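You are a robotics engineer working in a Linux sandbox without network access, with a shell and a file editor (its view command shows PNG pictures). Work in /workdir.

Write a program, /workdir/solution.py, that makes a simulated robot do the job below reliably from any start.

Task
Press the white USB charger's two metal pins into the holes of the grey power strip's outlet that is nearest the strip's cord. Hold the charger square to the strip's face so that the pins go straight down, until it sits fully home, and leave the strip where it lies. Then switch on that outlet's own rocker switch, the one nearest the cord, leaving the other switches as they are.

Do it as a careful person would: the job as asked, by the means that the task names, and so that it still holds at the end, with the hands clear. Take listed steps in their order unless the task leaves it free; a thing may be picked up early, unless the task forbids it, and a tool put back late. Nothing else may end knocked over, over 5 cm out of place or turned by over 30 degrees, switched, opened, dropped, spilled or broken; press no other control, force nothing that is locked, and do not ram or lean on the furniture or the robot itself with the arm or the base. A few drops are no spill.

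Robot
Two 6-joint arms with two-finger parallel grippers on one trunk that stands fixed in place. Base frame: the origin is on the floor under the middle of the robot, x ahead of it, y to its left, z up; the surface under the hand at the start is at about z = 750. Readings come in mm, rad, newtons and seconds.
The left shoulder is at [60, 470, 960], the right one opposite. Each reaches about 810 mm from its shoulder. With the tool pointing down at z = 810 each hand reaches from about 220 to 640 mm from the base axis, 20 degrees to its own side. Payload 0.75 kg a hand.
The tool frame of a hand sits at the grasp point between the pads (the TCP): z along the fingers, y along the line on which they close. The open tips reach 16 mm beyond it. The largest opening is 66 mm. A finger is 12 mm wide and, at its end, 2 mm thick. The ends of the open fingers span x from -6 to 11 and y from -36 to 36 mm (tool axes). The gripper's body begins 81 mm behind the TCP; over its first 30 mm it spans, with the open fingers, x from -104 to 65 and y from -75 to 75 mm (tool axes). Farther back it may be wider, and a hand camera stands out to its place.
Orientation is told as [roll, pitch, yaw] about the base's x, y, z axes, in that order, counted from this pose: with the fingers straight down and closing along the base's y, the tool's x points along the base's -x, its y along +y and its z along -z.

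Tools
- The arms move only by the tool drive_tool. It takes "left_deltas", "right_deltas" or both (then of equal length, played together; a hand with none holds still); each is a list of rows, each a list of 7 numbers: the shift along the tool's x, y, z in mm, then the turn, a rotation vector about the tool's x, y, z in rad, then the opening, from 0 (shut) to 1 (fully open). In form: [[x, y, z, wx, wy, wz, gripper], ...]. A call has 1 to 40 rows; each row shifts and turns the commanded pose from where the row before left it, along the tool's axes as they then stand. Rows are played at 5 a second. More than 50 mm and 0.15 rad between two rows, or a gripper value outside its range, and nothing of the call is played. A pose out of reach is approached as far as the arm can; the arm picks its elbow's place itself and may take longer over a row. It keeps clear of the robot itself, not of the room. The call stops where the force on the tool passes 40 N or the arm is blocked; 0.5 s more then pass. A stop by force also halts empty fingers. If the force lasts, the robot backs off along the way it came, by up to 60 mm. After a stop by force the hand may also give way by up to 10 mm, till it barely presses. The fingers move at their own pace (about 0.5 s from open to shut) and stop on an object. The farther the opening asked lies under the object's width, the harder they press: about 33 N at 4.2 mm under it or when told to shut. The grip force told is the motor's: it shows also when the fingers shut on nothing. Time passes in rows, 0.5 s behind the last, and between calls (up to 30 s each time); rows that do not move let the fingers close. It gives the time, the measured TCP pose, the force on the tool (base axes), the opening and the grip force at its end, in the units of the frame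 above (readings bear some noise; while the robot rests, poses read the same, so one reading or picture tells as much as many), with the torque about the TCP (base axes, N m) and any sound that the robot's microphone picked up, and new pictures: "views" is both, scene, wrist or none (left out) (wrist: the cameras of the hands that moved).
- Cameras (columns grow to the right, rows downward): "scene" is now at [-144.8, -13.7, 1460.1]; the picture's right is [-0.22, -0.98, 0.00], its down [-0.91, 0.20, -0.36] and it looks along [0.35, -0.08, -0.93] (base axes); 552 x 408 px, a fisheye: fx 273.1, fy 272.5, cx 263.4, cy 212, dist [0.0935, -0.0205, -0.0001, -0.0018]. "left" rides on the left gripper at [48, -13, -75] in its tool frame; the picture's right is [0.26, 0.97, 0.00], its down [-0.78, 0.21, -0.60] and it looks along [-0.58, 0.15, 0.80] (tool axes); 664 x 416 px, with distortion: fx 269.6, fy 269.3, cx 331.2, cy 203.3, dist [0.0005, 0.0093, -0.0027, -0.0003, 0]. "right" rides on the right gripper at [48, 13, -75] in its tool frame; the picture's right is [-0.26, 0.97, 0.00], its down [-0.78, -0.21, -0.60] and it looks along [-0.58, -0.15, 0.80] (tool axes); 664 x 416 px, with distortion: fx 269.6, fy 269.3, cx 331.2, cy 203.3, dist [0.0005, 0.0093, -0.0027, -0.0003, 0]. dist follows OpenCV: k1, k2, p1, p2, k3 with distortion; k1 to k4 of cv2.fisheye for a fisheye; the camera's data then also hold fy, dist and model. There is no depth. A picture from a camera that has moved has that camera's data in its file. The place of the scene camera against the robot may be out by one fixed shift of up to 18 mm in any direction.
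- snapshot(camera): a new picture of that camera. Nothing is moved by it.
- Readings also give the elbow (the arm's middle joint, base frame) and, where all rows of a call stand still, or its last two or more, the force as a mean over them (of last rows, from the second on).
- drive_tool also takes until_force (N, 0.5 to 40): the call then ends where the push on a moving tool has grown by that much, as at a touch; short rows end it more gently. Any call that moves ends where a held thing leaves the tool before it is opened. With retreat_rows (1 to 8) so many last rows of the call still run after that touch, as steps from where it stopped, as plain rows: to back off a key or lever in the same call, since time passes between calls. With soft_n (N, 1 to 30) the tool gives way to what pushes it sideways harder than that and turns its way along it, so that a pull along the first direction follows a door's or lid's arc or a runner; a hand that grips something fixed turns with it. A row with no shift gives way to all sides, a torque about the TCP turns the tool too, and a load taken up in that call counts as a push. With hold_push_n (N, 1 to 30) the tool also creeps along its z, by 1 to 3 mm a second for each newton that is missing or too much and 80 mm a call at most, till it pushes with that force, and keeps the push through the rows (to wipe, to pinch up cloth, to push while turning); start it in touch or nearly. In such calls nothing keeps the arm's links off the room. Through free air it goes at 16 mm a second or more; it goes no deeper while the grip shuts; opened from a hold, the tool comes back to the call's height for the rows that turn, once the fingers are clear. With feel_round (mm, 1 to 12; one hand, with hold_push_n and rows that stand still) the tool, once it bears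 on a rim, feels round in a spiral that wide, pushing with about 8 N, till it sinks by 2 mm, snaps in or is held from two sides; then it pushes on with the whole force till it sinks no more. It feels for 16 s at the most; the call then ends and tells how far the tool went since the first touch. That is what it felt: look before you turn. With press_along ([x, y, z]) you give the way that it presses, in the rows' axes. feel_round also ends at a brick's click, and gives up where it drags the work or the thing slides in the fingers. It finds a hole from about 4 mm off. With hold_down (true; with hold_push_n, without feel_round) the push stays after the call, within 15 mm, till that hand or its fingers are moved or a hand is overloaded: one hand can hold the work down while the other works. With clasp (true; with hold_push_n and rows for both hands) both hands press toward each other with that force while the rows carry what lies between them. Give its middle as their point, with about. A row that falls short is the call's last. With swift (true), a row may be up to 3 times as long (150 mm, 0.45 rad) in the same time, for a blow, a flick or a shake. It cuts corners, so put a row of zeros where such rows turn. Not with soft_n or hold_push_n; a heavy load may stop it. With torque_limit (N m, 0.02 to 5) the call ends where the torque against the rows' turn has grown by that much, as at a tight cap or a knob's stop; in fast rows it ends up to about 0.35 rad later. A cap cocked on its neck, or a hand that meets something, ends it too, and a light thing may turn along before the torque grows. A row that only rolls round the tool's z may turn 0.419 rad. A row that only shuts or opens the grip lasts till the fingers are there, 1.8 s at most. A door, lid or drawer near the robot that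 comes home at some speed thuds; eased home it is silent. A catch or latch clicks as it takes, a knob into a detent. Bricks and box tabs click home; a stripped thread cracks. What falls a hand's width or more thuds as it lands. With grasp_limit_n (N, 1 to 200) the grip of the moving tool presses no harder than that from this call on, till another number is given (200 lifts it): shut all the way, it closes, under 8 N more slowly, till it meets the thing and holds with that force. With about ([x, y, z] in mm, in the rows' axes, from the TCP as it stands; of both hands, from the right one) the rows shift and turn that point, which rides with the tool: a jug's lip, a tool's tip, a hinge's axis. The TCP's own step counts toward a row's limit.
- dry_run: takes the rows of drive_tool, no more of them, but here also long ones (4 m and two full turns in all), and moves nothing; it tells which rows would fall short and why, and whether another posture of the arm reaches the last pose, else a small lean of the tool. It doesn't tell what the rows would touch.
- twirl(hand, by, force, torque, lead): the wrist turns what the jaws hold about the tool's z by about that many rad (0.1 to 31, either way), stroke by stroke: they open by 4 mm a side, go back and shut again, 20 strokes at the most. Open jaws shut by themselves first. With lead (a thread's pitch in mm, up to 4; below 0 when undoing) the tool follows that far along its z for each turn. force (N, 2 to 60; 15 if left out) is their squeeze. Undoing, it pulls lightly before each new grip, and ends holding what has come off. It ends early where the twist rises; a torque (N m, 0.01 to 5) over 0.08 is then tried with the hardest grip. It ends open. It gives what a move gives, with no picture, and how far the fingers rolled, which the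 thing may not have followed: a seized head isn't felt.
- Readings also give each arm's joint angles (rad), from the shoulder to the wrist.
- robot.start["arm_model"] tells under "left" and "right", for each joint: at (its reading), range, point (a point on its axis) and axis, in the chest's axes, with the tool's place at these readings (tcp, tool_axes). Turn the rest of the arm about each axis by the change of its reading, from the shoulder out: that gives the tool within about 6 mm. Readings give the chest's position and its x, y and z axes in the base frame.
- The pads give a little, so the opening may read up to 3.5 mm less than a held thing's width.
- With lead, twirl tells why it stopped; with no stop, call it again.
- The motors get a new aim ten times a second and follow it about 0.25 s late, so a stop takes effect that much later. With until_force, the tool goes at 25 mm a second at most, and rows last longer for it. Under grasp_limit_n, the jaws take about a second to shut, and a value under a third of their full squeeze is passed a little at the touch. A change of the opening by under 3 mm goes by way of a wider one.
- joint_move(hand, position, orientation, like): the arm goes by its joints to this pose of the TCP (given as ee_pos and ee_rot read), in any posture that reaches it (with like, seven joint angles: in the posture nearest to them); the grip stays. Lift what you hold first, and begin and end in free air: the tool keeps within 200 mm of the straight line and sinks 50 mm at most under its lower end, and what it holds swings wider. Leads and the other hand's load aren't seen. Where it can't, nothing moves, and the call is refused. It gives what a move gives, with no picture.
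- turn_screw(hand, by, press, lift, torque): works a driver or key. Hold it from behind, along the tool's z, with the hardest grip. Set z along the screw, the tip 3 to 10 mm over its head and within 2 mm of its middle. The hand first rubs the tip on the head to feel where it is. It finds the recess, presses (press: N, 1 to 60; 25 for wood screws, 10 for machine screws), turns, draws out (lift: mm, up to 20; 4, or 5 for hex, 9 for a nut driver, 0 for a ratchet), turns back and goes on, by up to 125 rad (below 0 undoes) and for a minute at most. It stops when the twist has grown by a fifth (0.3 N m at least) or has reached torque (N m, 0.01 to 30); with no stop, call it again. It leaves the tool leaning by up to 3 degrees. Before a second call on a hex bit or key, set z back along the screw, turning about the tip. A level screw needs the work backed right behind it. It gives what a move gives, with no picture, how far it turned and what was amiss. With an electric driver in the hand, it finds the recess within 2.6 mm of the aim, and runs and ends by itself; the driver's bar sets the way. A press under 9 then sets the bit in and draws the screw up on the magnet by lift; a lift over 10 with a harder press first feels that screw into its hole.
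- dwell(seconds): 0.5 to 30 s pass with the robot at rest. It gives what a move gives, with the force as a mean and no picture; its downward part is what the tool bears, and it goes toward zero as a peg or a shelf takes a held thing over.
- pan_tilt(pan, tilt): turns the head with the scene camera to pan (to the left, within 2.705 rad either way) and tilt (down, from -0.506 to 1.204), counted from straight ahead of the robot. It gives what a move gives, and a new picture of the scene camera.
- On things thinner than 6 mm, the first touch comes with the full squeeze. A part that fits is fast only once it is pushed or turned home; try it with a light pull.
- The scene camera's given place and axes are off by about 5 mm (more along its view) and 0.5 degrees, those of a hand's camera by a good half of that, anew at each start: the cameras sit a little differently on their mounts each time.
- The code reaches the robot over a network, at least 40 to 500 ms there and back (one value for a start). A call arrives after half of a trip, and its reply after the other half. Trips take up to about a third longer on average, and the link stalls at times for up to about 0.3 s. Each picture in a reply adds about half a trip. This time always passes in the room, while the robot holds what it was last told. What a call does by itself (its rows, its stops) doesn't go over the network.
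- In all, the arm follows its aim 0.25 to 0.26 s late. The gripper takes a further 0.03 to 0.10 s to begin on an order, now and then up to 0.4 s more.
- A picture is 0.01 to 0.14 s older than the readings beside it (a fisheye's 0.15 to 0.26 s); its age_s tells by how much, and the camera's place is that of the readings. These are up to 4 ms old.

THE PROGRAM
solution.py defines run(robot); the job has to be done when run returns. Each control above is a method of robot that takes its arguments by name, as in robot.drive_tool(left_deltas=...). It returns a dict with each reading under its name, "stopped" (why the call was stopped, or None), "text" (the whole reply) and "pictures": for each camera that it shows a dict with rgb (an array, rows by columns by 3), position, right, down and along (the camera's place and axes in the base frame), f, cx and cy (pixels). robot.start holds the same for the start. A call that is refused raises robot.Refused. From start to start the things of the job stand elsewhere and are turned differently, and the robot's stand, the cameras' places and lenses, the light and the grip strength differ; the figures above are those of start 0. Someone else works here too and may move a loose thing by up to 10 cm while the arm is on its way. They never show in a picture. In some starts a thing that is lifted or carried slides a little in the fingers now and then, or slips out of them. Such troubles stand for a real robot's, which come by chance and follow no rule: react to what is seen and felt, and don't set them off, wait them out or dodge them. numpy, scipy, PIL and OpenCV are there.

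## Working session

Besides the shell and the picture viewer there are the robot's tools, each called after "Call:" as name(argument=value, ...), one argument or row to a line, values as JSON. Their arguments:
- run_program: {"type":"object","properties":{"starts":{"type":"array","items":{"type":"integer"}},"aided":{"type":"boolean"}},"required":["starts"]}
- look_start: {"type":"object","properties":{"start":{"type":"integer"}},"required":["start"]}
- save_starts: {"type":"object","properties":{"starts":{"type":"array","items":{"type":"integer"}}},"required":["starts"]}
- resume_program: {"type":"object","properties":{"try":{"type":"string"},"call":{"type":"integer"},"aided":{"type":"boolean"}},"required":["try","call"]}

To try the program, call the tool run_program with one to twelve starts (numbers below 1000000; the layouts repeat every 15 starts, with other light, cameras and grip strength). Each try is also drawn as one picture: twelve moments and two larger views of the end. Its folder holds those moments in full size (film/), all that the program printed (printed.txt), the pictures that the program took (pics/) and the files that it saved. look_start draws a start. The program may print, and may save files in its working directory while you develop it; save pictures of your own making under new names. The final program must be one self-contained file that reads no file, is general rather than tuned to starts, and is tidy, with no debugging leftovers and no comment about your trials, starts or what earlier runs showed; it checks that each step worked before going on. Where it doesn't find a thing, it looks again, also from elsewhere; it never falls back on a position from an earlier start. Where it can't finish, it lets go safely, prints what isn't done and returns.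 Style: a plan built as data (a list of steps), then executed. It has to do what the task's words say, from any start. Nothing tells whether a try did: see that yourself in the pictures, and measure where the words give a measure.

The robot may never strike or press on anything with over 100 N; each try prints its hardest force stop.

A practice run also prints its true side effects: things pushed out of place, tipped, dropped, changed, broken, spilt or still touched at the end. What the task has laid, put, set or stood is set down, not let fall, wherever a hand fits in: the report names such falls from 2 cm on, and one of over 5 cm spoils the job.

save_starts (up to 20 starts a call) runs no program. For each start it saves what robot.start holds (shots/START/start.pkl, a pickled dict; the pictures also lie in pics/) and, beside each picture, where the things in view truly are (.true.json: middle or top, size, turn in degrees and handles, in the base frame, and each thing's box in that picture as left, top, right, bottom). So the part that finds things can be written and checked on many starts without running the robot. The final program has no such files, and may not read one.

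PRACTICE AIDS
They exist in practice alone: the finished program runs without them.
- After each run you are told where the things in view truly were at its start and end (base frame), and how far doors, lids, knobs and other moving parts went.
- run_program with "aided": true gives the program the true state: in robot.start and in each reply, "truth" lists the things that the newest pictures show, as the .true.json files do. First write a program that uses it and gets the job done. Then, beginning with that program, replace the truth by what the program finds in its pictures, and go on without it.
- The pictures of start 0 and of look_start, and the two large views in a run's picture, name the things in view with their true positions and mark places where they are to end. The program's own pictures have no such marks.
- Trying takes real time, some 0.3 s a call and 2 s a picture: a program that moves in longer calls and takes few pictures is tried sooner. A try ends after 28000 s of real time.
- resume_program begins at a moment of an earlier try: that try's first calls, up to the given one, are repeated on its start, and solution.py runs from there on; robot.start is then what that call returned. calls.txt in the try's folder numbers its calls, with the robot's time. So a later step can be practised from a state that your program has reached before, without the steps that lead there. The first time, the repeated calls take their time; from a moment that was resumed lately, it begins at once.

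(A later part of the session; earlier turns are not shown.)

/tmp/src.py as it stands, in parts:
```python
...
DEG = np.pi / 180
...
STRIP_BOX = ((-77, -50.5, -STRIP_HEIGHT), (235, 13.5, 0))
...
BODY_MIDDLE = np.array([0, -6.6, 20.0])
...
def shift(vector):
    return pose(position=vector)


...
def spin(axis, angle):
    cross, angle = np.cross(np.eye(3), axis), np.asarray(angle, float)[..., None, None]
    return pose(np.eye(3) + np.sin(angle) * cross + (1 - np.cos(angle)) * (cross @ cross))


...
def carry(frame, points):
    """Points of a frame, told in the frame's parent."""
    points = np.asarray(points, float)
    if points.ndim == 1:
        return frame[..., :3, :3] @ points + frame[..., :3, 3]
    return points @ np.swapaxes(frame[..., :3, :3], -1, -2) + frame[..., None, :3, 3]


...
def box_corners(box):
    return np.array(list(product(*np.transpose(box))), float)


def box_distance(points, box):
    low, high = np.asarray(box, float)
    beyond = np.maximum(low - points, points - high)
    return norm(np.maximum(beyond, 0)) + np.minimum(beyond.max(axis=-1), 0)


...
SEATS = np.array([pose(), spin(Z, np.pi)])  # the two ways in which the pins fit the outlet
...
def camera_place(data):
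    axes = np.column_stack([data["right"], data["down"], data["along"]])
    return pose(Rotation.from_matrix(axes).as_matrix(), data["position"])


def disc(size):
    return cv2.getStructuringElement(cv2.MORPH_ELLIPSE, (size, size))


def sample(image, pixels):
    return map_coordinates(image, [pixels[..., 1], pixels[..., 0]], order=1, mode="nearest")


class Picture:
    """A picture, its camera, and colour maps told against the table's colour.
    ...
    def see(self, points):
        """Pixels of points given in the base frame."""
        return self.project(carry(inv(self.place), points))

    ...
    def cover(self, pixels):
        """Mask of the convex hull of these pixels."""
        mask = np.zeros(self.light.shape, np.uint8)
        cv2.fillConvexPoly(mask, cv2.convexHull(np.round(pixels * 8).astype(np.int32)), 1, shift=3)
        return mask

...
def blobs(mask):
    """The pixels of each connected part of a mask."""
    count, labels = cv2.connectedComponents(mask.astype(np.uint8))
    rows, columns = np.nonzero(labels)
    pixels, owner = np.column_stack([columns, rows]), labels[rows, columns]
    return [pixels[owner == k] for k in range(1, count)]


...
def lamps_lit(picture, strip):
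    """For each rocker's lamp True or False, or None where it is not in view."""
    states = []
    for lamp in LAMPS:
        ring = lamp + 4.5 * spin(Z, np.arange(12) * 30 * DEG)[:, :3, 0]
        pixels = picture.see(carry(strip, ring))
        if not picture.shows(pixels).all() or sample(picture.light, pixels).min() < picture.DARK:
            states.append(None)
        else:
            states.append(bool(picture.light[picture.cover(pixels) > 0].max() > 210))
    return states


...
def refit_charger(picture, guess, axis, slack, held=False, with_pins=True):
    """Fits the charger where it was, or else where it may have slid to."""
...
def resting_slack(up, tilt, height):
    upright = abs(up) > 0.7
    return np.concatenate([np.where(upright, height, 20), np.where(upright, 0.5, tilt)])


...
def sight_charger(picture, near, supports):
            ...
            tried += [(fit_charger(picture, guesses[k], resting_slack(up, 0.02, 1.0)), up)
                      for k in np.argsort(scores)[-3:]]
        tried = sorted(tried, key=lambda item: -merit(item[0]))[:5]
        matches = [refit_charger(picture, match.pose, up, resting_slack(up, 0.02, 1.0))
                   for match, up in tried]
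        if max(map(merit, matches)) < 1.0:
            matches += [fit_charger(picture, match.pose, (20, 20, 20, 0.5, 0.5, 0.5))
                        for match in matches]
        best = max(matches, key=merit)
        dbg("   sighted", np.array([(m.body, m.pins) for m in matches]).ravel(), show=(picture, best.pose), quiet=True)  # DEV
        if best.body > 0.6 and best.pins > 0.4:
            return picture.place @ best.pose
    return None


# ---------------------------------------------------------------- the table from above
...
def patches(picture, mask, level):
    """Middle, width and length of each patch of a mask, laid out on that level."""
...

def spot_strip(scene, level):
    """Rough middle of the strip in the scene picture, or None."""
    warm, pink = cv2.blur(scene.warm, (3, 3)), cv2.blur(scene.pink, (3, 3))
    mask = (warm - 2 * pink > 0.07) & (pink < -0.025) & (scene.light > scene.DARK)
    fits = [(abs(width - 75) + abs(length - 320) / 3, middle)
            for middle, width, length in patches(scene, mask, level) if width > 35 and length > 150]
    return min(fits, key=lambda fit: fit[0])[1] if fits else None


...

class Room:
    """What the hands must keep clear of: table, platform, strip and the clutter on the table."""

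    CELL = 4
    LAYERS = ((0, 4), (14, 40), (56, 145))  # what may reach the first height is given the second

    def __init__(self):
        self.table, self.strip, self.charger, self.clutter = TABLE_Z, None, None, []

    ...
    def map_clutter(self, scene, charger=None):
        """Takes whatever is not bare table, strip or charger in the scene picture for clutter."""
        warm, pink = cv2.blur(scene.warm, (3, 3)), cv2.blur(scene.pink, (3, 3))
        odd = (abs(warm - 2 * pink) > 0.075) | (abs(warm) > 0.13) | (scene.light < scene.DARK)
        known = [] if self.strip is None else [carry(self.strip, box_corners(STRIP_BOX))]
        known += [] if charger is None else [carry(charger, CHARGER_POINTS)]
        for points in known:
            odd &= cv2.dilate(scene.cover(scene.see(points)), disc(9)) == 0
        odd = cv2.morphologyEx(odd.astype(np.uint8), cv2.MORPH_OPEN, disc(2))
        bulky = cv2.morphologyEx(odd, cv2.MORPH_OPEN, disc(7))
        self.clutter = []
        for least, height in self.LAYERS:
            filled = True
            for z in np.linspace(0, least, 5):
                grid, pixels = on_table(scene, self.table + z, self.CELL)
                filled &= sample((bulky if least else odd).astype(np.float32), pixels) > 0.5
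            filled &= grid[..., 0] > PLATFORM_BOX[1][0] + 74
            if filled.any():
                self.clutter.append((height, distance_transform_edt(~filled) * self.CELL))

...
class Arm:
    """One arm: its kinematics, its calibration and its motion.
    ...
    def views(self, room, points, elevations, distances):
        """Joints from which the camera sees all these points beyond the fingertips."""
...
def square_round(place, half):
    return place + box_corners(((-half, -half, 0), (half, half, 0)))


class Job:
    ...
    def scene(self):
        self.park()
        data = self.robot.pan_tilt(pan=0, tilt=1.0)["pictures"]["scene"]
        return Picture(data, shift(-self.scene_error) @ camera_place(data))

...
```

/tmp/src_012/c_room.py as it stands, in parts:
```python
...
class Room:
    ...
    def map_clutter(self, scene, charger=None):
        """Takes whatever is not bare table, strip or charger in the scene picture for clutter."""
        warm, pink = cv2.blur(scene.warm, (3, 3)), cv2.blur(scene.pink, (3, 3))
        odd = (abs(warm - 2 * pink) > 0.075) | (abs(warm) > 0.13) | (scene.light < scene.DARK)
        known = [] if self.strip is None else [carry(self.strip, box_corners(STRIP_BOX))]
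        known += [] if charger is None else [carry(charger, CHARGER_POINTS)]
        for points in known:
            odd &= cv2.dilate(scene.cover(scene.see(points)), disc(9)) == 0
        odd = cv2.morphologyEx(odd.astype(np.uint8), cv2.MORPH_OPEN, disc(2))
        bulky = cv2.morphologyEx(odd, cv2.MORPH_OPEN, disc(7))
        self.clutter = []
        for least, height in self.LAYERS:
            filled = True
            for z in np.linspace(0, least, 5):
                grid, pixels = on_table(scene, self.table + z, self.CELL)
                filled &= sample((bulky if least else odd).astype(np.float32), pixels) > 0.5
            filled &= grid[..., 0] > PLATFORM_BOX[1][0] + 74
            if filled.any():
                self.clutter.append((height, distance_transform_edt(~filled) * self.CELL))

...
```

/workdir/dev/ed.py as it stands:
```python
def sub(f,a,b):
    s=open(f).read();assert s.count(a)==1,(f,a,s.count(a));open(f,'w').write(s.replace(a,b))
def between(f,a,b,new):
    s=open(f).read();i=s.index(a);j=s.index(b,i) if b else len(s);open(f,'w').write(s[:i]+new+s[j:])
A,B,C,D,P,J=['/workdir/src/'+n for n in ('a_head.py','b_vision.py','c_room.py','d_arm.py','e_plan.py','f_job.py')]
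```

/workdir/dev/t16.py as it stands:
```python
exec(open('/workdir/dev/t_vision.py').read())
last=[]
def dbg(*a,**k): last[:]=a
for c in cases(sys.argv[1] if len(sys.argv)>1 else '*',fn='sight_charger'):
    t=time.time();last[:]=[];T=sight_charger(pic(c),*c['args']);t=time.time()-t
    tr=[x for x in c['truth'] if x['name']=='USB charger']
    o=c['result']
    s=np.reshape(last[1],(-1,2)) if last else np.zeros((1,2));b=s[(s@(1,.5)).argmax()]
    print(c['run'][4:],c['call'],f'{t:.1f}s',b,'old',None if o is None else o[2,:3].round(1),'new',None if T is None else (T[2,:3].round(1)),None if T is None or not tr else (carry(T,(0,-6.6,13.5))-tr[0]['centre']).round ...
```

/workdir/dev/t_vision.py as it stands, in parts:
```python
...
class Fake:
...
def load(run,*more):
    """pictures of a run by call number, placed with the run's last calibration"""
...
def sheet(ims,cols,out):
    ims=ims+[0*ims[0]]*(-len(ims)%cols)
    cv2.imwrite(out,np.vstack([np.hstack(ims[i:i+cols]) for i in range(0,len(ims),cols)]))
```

View /tmp/a.jpg

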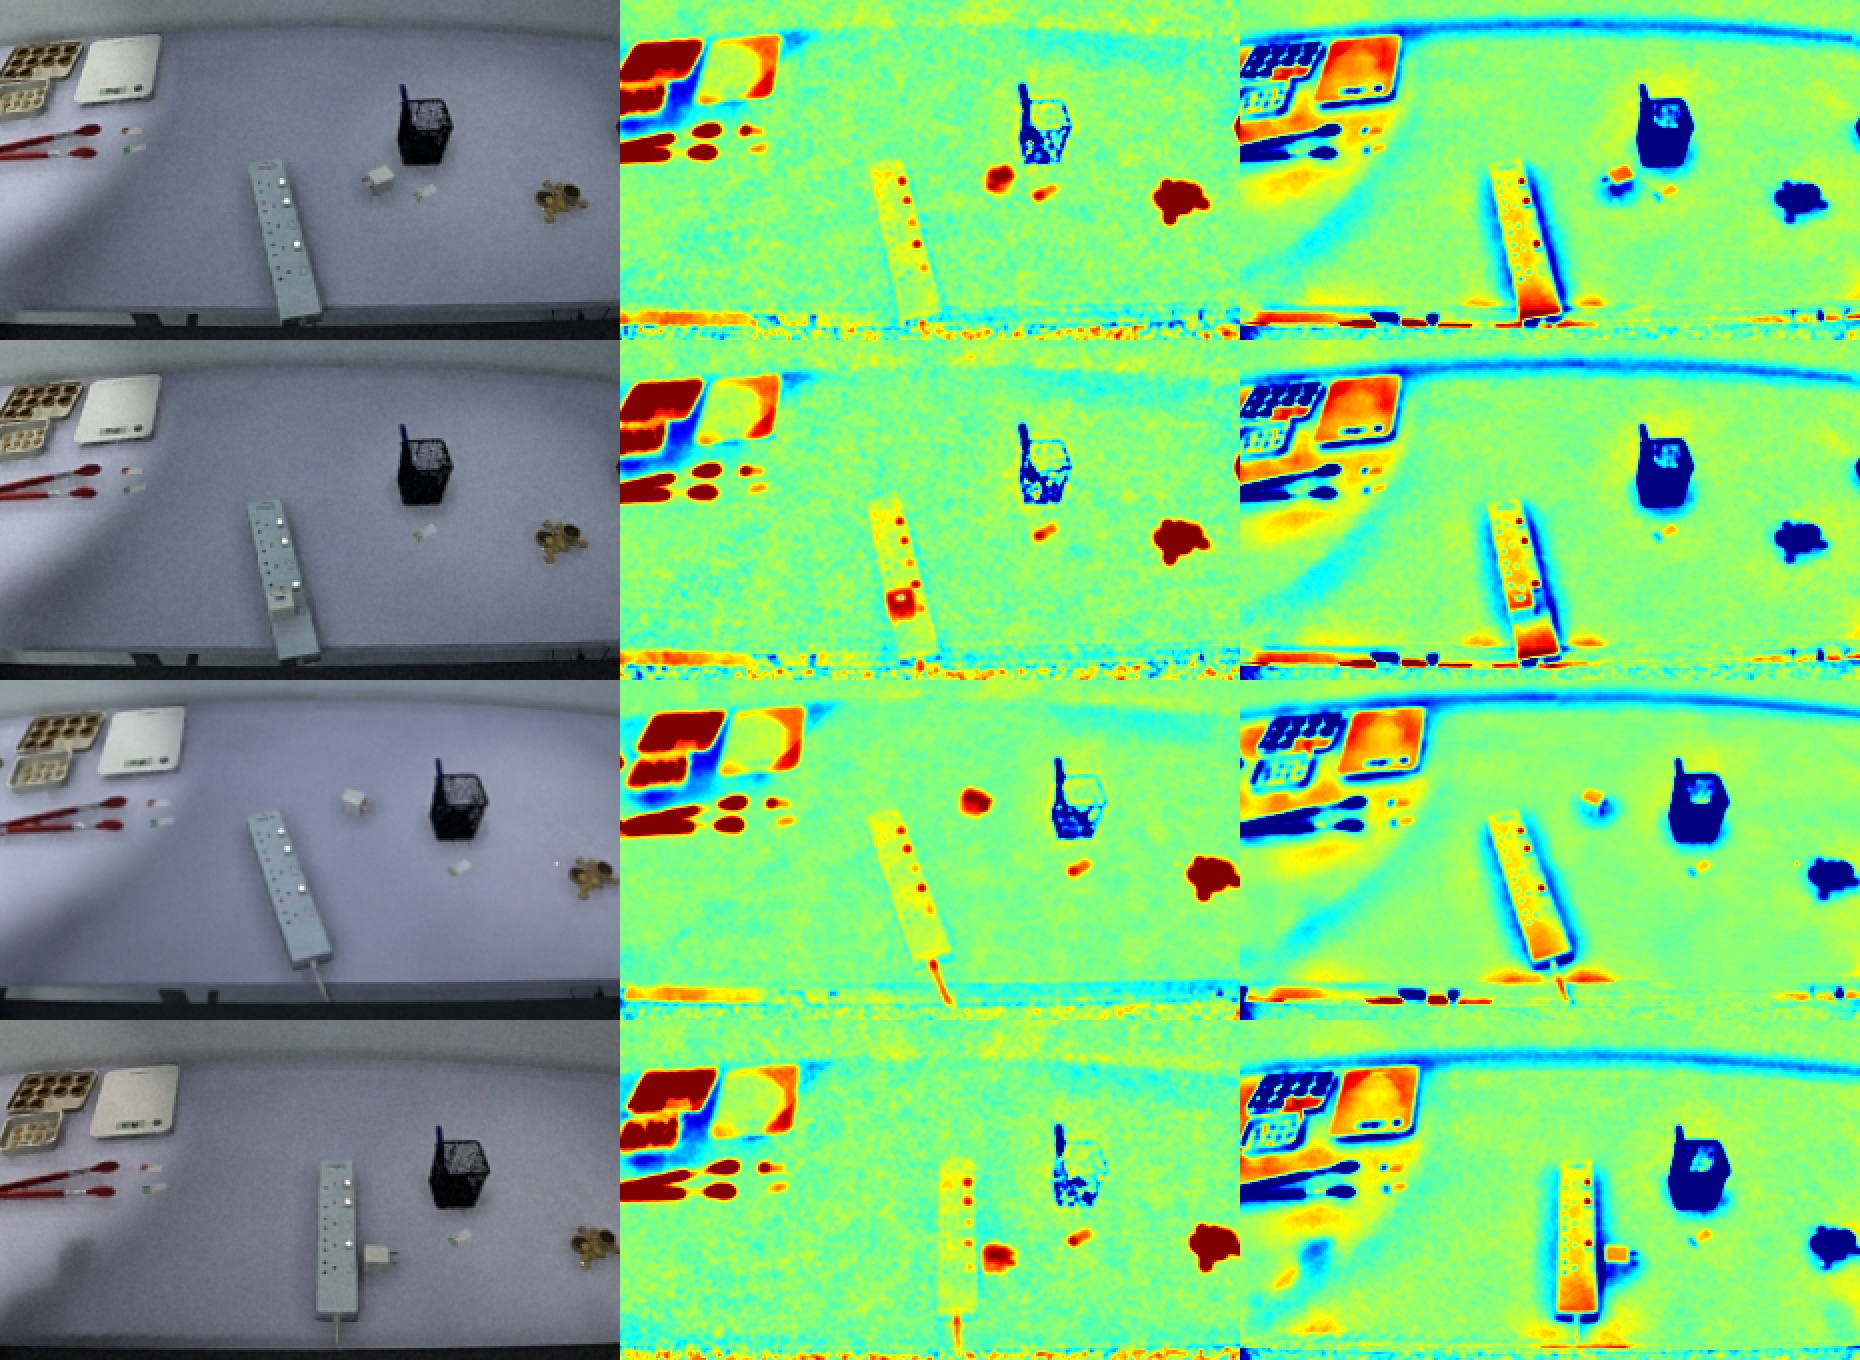

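```bash
cd /workdir; cat > /tmp/e.py <<'E'
exec(open('/workdir/dev/ed.py').read())
between(C,'def spot_strip','class Room','''def strip_mask(scene):
    warm, pink = cv2.blur(scene.warm, (3, 3)), cv2.blur(scene.pink, (3, 3))
    return (warm - 2 * pink > 0.07) & (pink < -0.025) & (scene.light > scene.DARK)


def spot_strips(scene, level):
    """Rough middles of the patches in the scene picture that may be the strip, likeliest first."""
    fits = [(abs(width - 75) + abs(length - 320) / 3, middle)
            for middle, width, length in patches(scene, strip_mask(scene), level)
            if width > 35 and length > 150]
    return [middle for _, middle in sorted(fits, key=lambda fit: fit[0])]


def spot_chargers(scene, level):
    """The same for the charger."""
    ground = cv2.medianBlur(np.clip(scene.warm * 500 + 128, 0, 255).astype(np.uint8), 41)
    warm = scene.warm - (ground - 128.0) / 500
    fits = []
    for middle, width, length in patches(scene, (warm > 0.055) & (scene.light > scene.DARK), level):
        inside, around = (scene.see(circle(middle, radius)) for radius in (8, 50))
        if 15 < width and length < 90 and np.median(sample(warm, inside)) < 0.3:
            crowded = np.mean(sample(scene.warm, around) > 0.07)
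            fits.append((abs(width - 42) + abs(length - 52) / 2 + 60 * crowded, middle))
    return [middle for _, middle in sorted(fits, key=lambda fit: fit[0])]


def scene_error(scene, strip):
    """By how much the scene picture shows the strip away from where it lies."""
    votes = (strip_mask(scene) - 0.5) * (scene.light > scene.DARK)
    corners = carry(strip, box_corners((np.add(STRIP_BOX[0], 15 * Z), STRIP_BOX[1])))
    errors = np.array(list(product(range(-30, 31, 2), range(-30, 31, 2), [0])))
    scores = [votes[scene.cover(scene.see(corners + error)) > 0].sum() for error in errors]
    return errors[np.argmax(scores)]


''')
sub(A,'''def box_distance(''','''def circle(middle, radius):
    return middle + radius * spin(Z, np.arange(24) * 15 * DEG)[:, :3, 0]


def box_distance(''')
sub(B,'''        ring = lamp + 4.5 * spin(Z, np.arange(12) * 30 * DEG)[:, :3, 0]
        pixels = picture.see(carry(strip, ring))
''','''        pixels = picture.see(carry(strip, circle(lamp, 4.5)))
''')
sub(C,'''        odd = (abs(warm - 2 * pink) > 0.075) | (abs(warm) > 0.13) | (scene.light < scene.DARK)
''','''        dark = cv2.morphologyEx((scene.light < scene.DARK).astype(np.uint8), cv2.MORPH_CLOSE, disc(15))
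        odd = (abs(warm - 2 * pink) > 0.075) | (abs(warm) > 0.13) | (dark > 0)
''')
sub(C,'''            if filled.any():
''','''            for blob in blobs(filled):
                filled[blob[:, 1], blob[:, 0]] = len(blob) > least * 0.6
            if filled.any():
''')
sub(B,'''        best = max(matches, key=merit)
''','''        best = max(matches, key=merit)
        if best.body > 0.6:
            other = best.pose @ shift(BODY_MIDDLE) @ SEATS[1] @ shift(-BODY_MIDDLE)
            up = (picture.place @ other)[2, :3]
            best = max(best, refit_charger(picture, other, up, resting_slack(up, 0.02, 1.0)), key=merit)
            matches.append(best)  # DEV
''')
E
python3 /tmp/e.py; cat > dev/t17.py <<'E'
exec(open('/workdir/dev/t_vision.py').read())
def scenes(pat):
    for d in sorted(glob.glob(f'/workdir/runs/{pat}*')):
        L=pickle.load(open(d+'/log.pkl','rb'));S=sorted(glob.glob(d+'/state_*.pkl'))
        if len(S)<3: continue
        st=pickle.load(open(S[2],'rb'))
        for n,name,kw,r in L:
            if name=='pan_tilt' and n>st['call']:
                tr=[x for x in r.get('truth',[]) if x['name']=='USB charger']
                data=r['pictures']['scene'];p=Picture(data,camera_place(data))
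                nxt=[pickle.load(open(s,'rb')) for s in S if int(s[-7:-4])>n]
                yield d.split('/')[-1],n,p,st,(carry(nxt[0]['job']['charger'],BODY_MIDDLE) if nxt and nxt[0]['job']['charger'] is not None else None),L
if __name__=='__main__':
    ims=[]
    for pat in sys.argv[1:]:
      done=set()
      for run,n,p,st,c,L in scenes(pat):
        if run in done: continue
        done.add(run)
        t=time.time();e=scene_error(p,st['room']['strip']);t=time.time()-t;p.place=shift(-e)@p.place
        F=spot_chargers(p,st['room']['table']+19)
        room=Room();vars(room).update(st['room']);room.map_clutter(p)
        arms=[Arm(Fake(L[0][3]),h) for h in ('left','right')]
        for a,o in zip(arms,st['arms']): vars(a).update(o)
        print(run,n,e,st['job'].get('scene_error'),f'{t:.1f}s',c,F[0],len(F),[len(a.views(room,square_round(F[0],22),(65,78),(170,210))) for a in arms])
        im=np.zeros(room.clutter[0][1].shape+(3,),np.uint8)
        for (top,b) in room.clutter: im[b==0]={4:(90,90,90),40:(0,200,0),145:(0,0,255)}[top]
        im=cv2.resize(im[::-1,::-1],None,fx=2,fy=2,interpolation=0);im[0]=im[:,0]=255;ims.append(im)
    sheet(ims,4,'/tmp/a.png')
E
python3 dev/t17.py 011 012; python3 dev/t16.py 012_start16
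```

```text
011_start0 45 [2 6 0] [6.24 7.08 0.  ] 0.3s [534.23 -41.35 766.53] [543.24 -40.   767.94] 8 [20, 45]
011_start3 43 [ 2 -4  0] [5.38 1.49 0.  ] 0.3s [504.12 -98.07 767.97] [506.21 -91.53 769.13] 8 [11, 148]
011_start7 40 [ 0 -4  0] [0. 0. 0.] 0.4s None [371.61 -13.5  769.  ] 4 [237, 310]
012_start16 45 [-10   2   0] [-5.44  6.08  0.  ] 0.3s [ 366.22 -108.95  767.58] [ 374.18 -107.4   768.21] 9 [38, 525]
012_start17 43 [-16  -8   0] [-21.7    0.77   0.  ] 0.3s [387.09 -22.07 768.06] [386.69 -16.03 768.35] 5 [203, 291]
012_start19 42 [ 2 14  0] [ 7.56 16.56  0.  ] 0.2s [500.32 -36.55 768.79] [504.92 -31.45 769.18] 5 [24, 32]
012_start20 43 [ 0 -4  0] [-0.18  1.8   0.  ] 0.1s [ 415.08 -114.89  768.53] [ 413.52 -106.1   768.89] 6 [20, 451]
012_start21 42 [-6 -6  0] [2.87 0.34 0.  ] 0.2s [322.46 -28.01 768.42] [333.9  -13.36 769.42] 4 [296, 397]
012_start23 44 [-6 -2  0] [-2.15  3.07  0.  ] 0.2s [ 349.63 -144.    769.27] [ 356.17 -140.34  769.39] 6 [20, 571]
012_start24 44 [-4 -2  0] [2.89 3.91 0.  ] 0.2s [617.   -83.77 768.95] [625.93 -82.55 769.8 ] 6 [0, 20]
012_start25 44 [-20   6   0] [-24.95  19.75   0.  ] 0.2s [ 488.83 -137.89  767.5 ] [ 505.01 -123.62  768.58] 9 [3, 180]
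012_start26 55 [4 6 0] [ 9.85 11.55  0.  ] 0.3s [ 353.8  -135.    767.93] [ 369.31 -133.35  768.76] 7 [20, 574]
012_start27 43 [-6  8  0] [-5.96 11.29  0.  ] 0.2s [509.87 -55.76 768.54] [508.72 -54.36 769.29] 4 [20, 117]
012_start28 42 [-10   2   0] [-4.56  5.04  0.  ] 0.2s [340.78  16.6  767.74] [349.39  22.14 768.12] 3 [394, 251]
012_start29 44 [-12   4   0] [ 0.7  12.17  0.  ] 0.2s [540.73 -49.64 769.25] [548.46 -34.51 768.93] 7 [20, 26]
start16 49 4.5s [1.   0.94] old None new [-0.  1. -0.] [ 4.3  3.9 -0.4]
start16 51 4.4s [0.98 0.84] old [-0.  1. -0.] new [-0.  1. -0.] [ 4.1  4.2 -0.8]
start16 63 6.3s [1. 1.] old [0. 1. 0.] new [0. 1. 0.] [ 4.7  4.2 -1.3]
start16 75 5.2s [1.   0.97] old None new [-0.  1. -0.] [4.3 3.9 0.3]
start16 77 3.8s [0.97 0.89] old [-0.  1. -0.] new [-0.  1. -0.] [ 4.6  4.2 -0.9]
start16 89 4.3s [1. 1.] old [0. 1. 0.] new [0. 1. 0.] [ 4.6  4.2 -1. ]
start16 101 4.8s [1. 1.] old [0. 1. 0.] new [0. 1. 0.] [ 4.7  4.  -1.4]
start16 113 4.3s [1. 1.] old [0. 1. 0.] new [0. 1. 0.] [ 4.7  4.1 -1.2]
start16 125 4.9s [1.   0.93] old [ 0. -1. -0.] new [-0.  1. -0.] [ 4.4  3.9 -0.2]
start16 137 4.6s [1.   0.93] old [ 0. -1. -0.] new [-0.  1. -0.] [ 4.7  3.8 -0.4]
start16 149 4.2s [0.98 0.9 ] old [-0.  1. -0.] new [-0.  1. -0.] [ 4.3  4.5 -0.9]
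start16 161 4.9s [1.   0.91] old None new [-0.  1. -0.] [ 4.5  3.6 -0.1]
start16 163 4.1s [0.96 0.88] old [ 0.  1. -0.] new [-0.  1. -0.] [ 4.3  4.5 -0.7]
start16 174 4.2s [1.   0.89] old [-0. -1. -0.] new [ 0.  1. -0.] [ 4.2  3.9 -0.3]
start16 186 4.2s [1.   0.98] old [-0. -1. -0.] new [ 0.  1. -0.] [ 4.3  3.9 -0.3]
```

View /tmp/a.png

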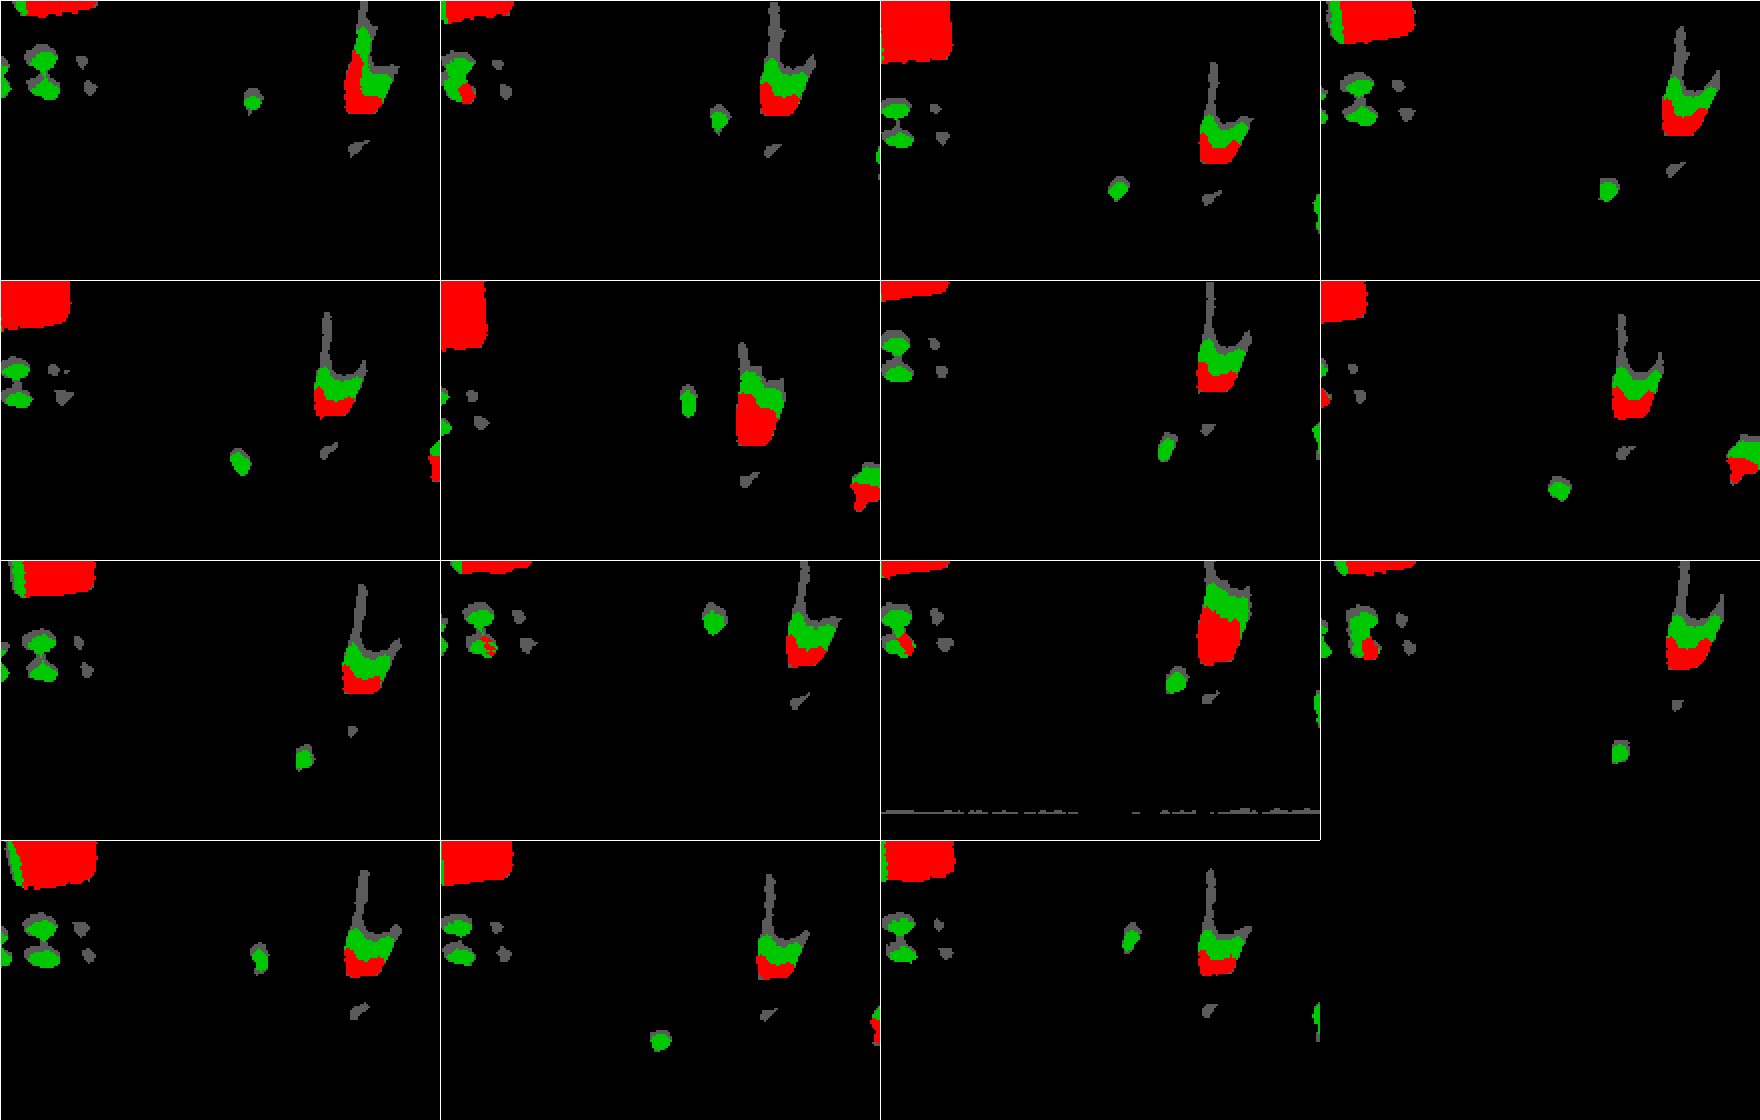

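```bash
cd /workdir; cat > /tmp/e.py <<'E'
exec(open('/workdir/dev/ed.py').read())
sub(C,'''    corners = carry(strip, box_corners((np.add(STRIP_BOX[0], 15 * Z), STRIP_BOX[1])))
''','''    corners = carry(strip, box_corners(STRIP_BOX) * (1, 1, 0))
''')
sub(C,'''        dark = cv2.morphologyEx((scene.light < scene.DARK).astype(np.uint8), cv2.MORPH_CLOSE, disc(15))
        odd = (abs(warm - 2 * pink) > 0.075) | (abs(warm) > 0.13) | (dark > 0)
''','''        odd = (abs(warm - 2 * pink) > 0.075) | (abs(warm) > 0.13) | (scene.light < scene.DARK)
        for blob in blobs(scene.light < scene.DARK):
            if 200 < len(blob) < 3000:  # a dark frame may hide a lighter inside
                odd |= scene.cover(blob) > 0
''')
sub(C,'''            odd &= cv2.dilate(scene.cover(scene.see(points)), disc(9)) == 0''','''            odd &= cv2.dilate(scene.cover(scene.see(points)), disc(13)) == 0''')
E
python3 /tmp/e.py; python3 dev/t17.py 011 012; python3 - <<'E'
import json
for t in json.load(open('/workdir/shots/0/pics/000_scene.true.json'))['things']: print({k:v for k,v in t.items() if k!='box'})
E
```

```text
011_start0 45 [-4  2  0] [6.24 7.08 0.  ] 0.2s [534.23 -41.35 766.53] [548.58 -35.79 767.94] 7 [20, 38]
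011_start3 43 [-10  -6   0] [5.38 1.49 0.  ] 0.2s [504.12 -98.07 767.97] [519.38 -88.44 769.13] 7 [7, 125]
011_start7 40 [-8 -8  0] [0. 0. 0.] 0.2s None [379.61  -9.5  769.  ] 4 [234, 285]
012_start16 45 [-16   2   0] [-5.44  6.08  0.  ] 0.2s [ 366.22 -108.95  767.58] [ 379.34 -107.46  768.21] 7 [36, 518]
012_start17 43 [-28  -8   0] [-21.7    0.77   0.  ] 0.2s [387.09 -22.07 768.06] [398.69 -16.03 768.35] 6 [185, 265]
012_start19 42 [-6 14  0] [ 7.56 16.56  0.  ] 0.2s [500.32 -36.55 768.79] [512.92 -31.45 769.18] 5 [20, 22]
012_start20 43 [-12  -6   0] [-0.18  1.8   0.  ] 0.2s [ 415.08 -114.89  768.53] [ 426.   -102.93  768.89] 5 [20, 423]
012_start21 42 [-10  -8   0] [2.87 0.34 0.  ] 0.2s [322.46 -28.01 768.42] [337.53 -10.88 769.42] 5 [296, 386]
012_start23 44 [-12  -4   0] [-2.15  3.07  0.  ] 0.3s [ 349.63 -144.    769.27] [ 362.58 -137.32  769.39] 6 [20, 566]
012_start24 44 [-10   0   0] [2.89 3.91 0.  ] 0.3s [617.   -83.77 768.95] [631.61 -84.31 769.8 ] 7 [0, 20]
012_start25 44 [-24   6   0] [-24.95  19.75   0.  ] 0.2s [ 488.83 -137.89  767.5 ] [ 509.01 -123.62  768.58] 9 [3, 171]
012_start26 55 [-2  6  0] [ 9.85 11.55  0.  ] 0.2s [ 353.8  -135.    767.93] [ 373.52 -133.06  768.76] 6 [20, 569]
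012_start27 43 [-16   4   0] [-5.96 11.29  0.  ] 0.2s [509.87 -55.76 768.54] [519.5  -50.21 769.29] 5 [20, 89]
012_start28 42 [-18   0   0] [-4.56  5.04  0.  ] 0.2s [340.78  16.6  767.74] [357.1   23.86 768.12] 4 [379, 235]
012_start29 44 [-14   4   0] [ 0.7  12.17  0.  ] 0.2s [540.73 -49.64 769.25] [551.14 -34.6  768.93] 7 [20, 24]
{'name': 'USB charger', 'centre': [539.0, -43.0, 769.0], 'size': [38.0, 32.0, 53.0], 'yaw': -163.0, 'tilt': 90, 'foot_top_z': [750.0, 788.0]}
{'name': 'power strip', 'centre': [368.0, 40.0, 766.0], 'size': [64.0, 312.0, 33.0], 'yaw': 135.0, 'tilt': 0, 'foot_top_z': [750.0, 783.0]}
{'name': 'fifth outlet switch', 'centre': [325.0, -29.0, 784.0], 'moves': 'turns', 'axis': [-0.71, 0.7, 0.0], 'pivot': [325.0, -29.0, 783.0], 'now': -11.0, 'shut_open': [-11.0, 11.0]}
{'name': 'sealer outlet switch', 'centre': [356.0, 2.0, 784.0], 'moves': 'turns', 'axis': [-0.71, 0.7, 0.0], 'pivot': [356.0, 2.0, 783.0], 'now': 11.0, 'shut_open': [-11.0, 11.0]}
{'name': 'third outlet switch', 'centre': [386.0, 32.0, 784.0], 'moves': 'turns', 'axis': [-0.71, 0.7, 0.0], 'pivot': [386.0, 32.0, 783.0], 'now': -11.0, 'shut_open': [-11.0, 11.0]}
{'name': 'second outlet switch', 'centre': [416.0, 63.0, 784.0], 'moves': 'turns', 'axis': [-0.71, 0.7, 0.0], 'pivot': [416.0, 63.0, 783.0], 'now': 11.0, 'shut_open': [-11.0, 11.0]}
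{'name': 'first outlet switch', 'centre': [446.0, 94.0, 784.0], 'moves': 'turns', 'axis': [-0.71, 0.7, 0.0], 'pivot': [446.0, 94.0, 783.0], 'now': 11.0, 'shut_open': [-11.0, 11.0]}
{'name': 'sticky label', 'centre': [469.0, -263.0, 752.0], 'size': [45.0, 17.0, 3.0], 'yaw': -59.0, 'tilt': 0, 'foot_top_z': [750.0, 754.0]}
{'name': 'backing paper', 'centre': [469.0, -263.0, 750.0], 'size': [47.0, 19.0, 0.0], 'yaw': -59.0, 'tilt': 0, 'foot_top_z': [750.0, 750.0]}
{'name': 'blue marker pen', 'centre': [597.0, -238.0, 822.0], 'size': [11.0, 10.0, 130.0], 'yaw': -57.0, 'tilt': 164, 'foot_top_z': [758.0, 887.0]}
{'name': 'mesh pen holder', 'centre': [570.0, -266.0, 796.0], 'size': [80.0, 80.0, 92.0], 'yaw': -86.0, 'tilt': 0, 'foot_top_z': [750.0, 842.0]}
```

View /tmp/a.png

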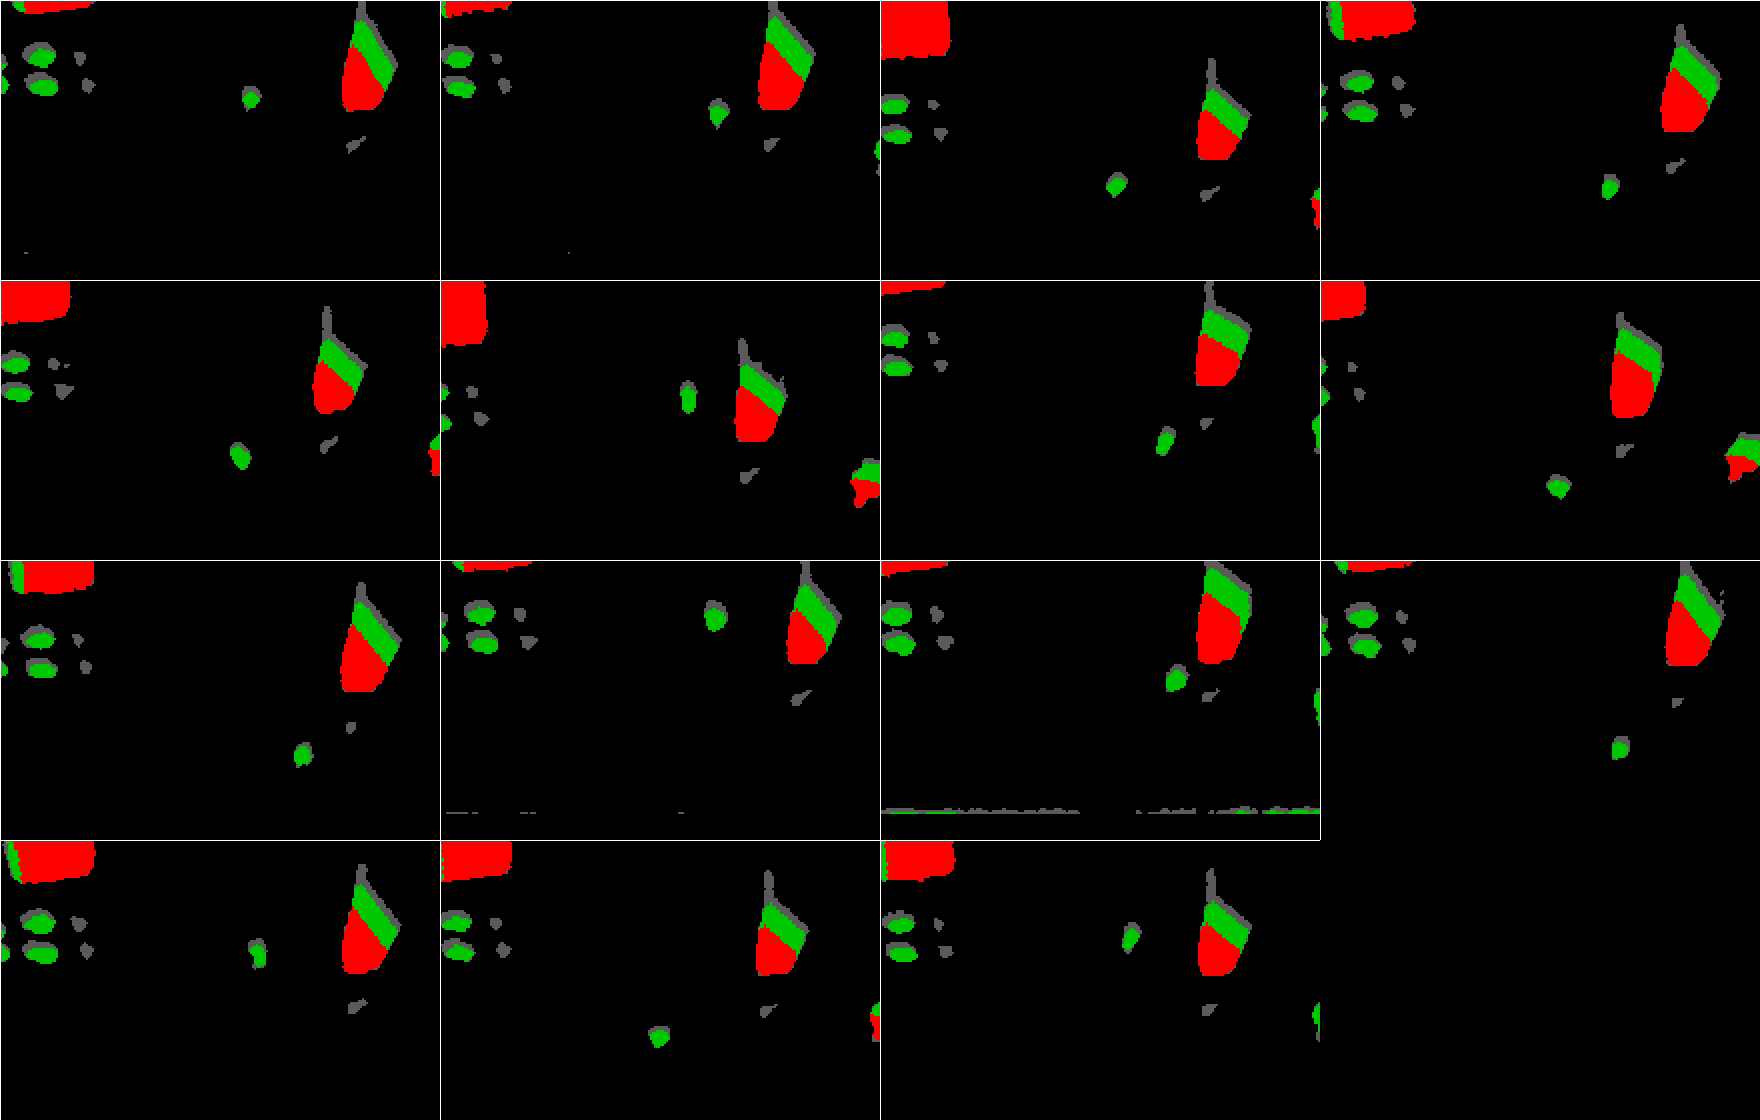

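```bash
cd /workdir; cat > /tmp/e.py <<'E'
exec(open('/workdir/dev/ed.py').read())
sub(C,'''box_corners(STRIP_BOX) * (1, 1, 0))''','''box_corners(STRIP_BOX))''')
sub(C,'''PLATFORM_BOX[1][0] + 74''','''PLATFORM_BOX[1][0] + 84  # nearer, the platform hides the table''')
E
python3 /tmp/e.py; python3 dev/t17.py 011 012 | cut -c1-150; cat dev/t3.py; python3 - <<'E'
import pickle,glob,numpy as np
for d in sorted(glob.glob('/workdir/runs/01[12]*')):
    L=pickle.load(open(d+'/log.pkl','rb'));out=[]
    for h in ('left','right'):
        q=[(n,r[h+'_joint angles'][5]) for n,_,_,r in L]
        out+=[(h,a[0],round(a[1],2),round(b[1],2)) for a,b in zip(q,q[1:]) if a[1]*b[1]<0]
    print(d[-11:],out, 'min|q5|',min(abs(r['left_joint angles'][5]) for _,_,_,r in L))
E
```

```text
011_start0 45 [ 4 10  0] [6.24 7.08 0.  ] 0.5s [534.23 -41.35 766.53] [540.58 -43.79 767.94] 8 [20, 56]
011_start3 43 [ 2 -2  0] [5.38 1.49 0.  ] 0.5s [504.12 -98.07 767.97] [507.38 -92.44 769.13] 7 [11, 147]
011_start7 40 [ 4 -4  0] [0. 0. 0.] 0.5s None [367.61 -13.5  769.  ] 4 [248, 320]
012_start16 45 [0 2 0] [-5.44  6.08  0.  ] 0.3s [ 366.22 -108.95  767.58] [ 363.34 -107.46  768.21] 6 [45, 533]
012_start17 43 [-16 -10   0] [-21.7    0.77   0.  ] 0.3s [387.09 -22.07 768.06] [386.31 -13.83 768.35] 5 [210, 284]
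012_start19 42 [16 12  0] [ 7.56 16.56  0.  ] 0.3s [500.32 -36.55 768.79] [491.07 -29.25 769.18] 4 [39, 38]
012_start20 43 [4 2 0] [-0.18  1.8   0.  ] 0.3s [ 415.08 -114.89  768.53] [ 410.   -110.93  768.89] 6 [20, 468]
012_start21 42 [-6 -2  0] [2.87 0.34 0.  ] 0.3s [322.46 -28.01 768.42] [333.9  -17.36 769.42] 4 [285, 405]
012_start23 44 [2 4 0] [-2.15  3.07  0.  ] 0.3s [ 349.63 -144.    769.27] [ 347.77 -146.16  769.39] 6 [20, 577]
012_start24 44 [2 2 0] [2.89 3.91 0.  ] 0.3s [617.   -83.77 768.95] [620.43 -86.45 769.8 ] 9 [0, 20]
012_start25 44 [-20   6   0] [-24.95  19.75   0.  ] 0.3s [ 488.83 -137.89  767.5 ] [ 505.01 -123.62  768.58] 9 [3, 177]
012_start26 55 [16  6  0] [ 9.85 11.55  0.  ] 0.3s [ 353.8  -135.    767.93] [ 357.31 -133.35  768.76] 7 [23, 583]
012_start27 43 [-6  6  0] [-5.96 11.29  0.  ] 0.3s [509.87 -55.76 768.54] [508.28 -52.93 769.29] 4 [20, 116]
012_start28 42 [0 4 0] [-4.56  5.04  0.  ] 0.3s [340.78  16.6  767.74] [338.24  19.62 768.12] 4 [407, 281]
012_start29 44 [-14   0   0] [ 0.7  12.17  0.  ] 0.3s [540.73 -49.64 769.25] [551.14 -30.6  768.93] 4 [20, 23]
exec(open('/workdir/dev/t_vision.py').read())
for s in range(15):
    r=pickle.load(open(f'/workdir/shots/{s}/start.pkl','rb'));T=truth(s);S=true_strip(T)
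    arms=[Arm(Fake(r),n) for n in ('left','right')]
    room=Room();room.strip=S
    c=T['USB charger']
    print(s,'seat',[np.array([seat_efforts(a,room,h.tool) for h in PLUG_HOLDS[::2]]).T.round(1).tolist() for a in arms])
    for flip in (0,90,180):
        C=resting(Y,np.array([*c['centre'][:2],769.]),(c['yaw']+flip)*DEG)
        t=time.time()
        try:
            m=plan_move(arms,room,C)
            tl=C@m.hold.tool
            print('   ',c['centre'],m.arm.name,'tilt',round(np.degrees(np.arccos(-tl[2,2]))),'gap',m.hold.gap,'db',round(m.hold.drawback,1),None if m.place is None else (carry(m.place,BODY_MIDDLE),m.place[2,:3],round(np.degrees(apart(C,m.place)[1]))),round(time.time()-t,1))
        except Trouble as e: print('   ',e,round(time.time()-t,1))
/011_start0 [] min|q5| 0.471
/011_start3 [] min|q5| 0.253
/011_start7 [('left', 87, 1.49, -0.38), ('left', 155, -0.46, 1.85)] min|q5| 0.309
012_start16 [] min|q5| 0.311
012_start17 [('left', 176, 0.9, -0.84)] min|q5| 0.192
012_start19 [('left', 109, 0.02, -0.42), ('left', 134, -0.52, 0.87), ('left', 188, 0.74, -0.47), ('left', 212, -0.0, 0.62), ('right', 85, 0.61, -0.56), ('right', 94, -0.58, 0.6)] min|q5| 0.003
012_start20 [('left', 119, 0.45, -0.32), ('left', 151, -0.43, 1.55)] min|q5| 0.319
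012_start21 [] min|q5| 0.679
012_start23 [('left', 99, 0.51, -0.36), ('left', 151, -0.38, 1.73)] min|q5| 0.36
012_start24 [] min|q5| 0.374
012_start25 [('left', 92, 0.64, -0.56), ('left', 131, -0.55, 1.53)] min|q5| 0.243
012_start26 [] min|q5| 0.286
012_start27 [('left', 107, 0.43, -0.8), ('left', 136, -0.88, 1.48)] min|q5| 0.195
012_start28 [('left', 47, 1.08, -0.29), ('left', 60, -0.27, 1.14)] min|q5| 0.223
012_start29 [] min|q5| 0.319
```

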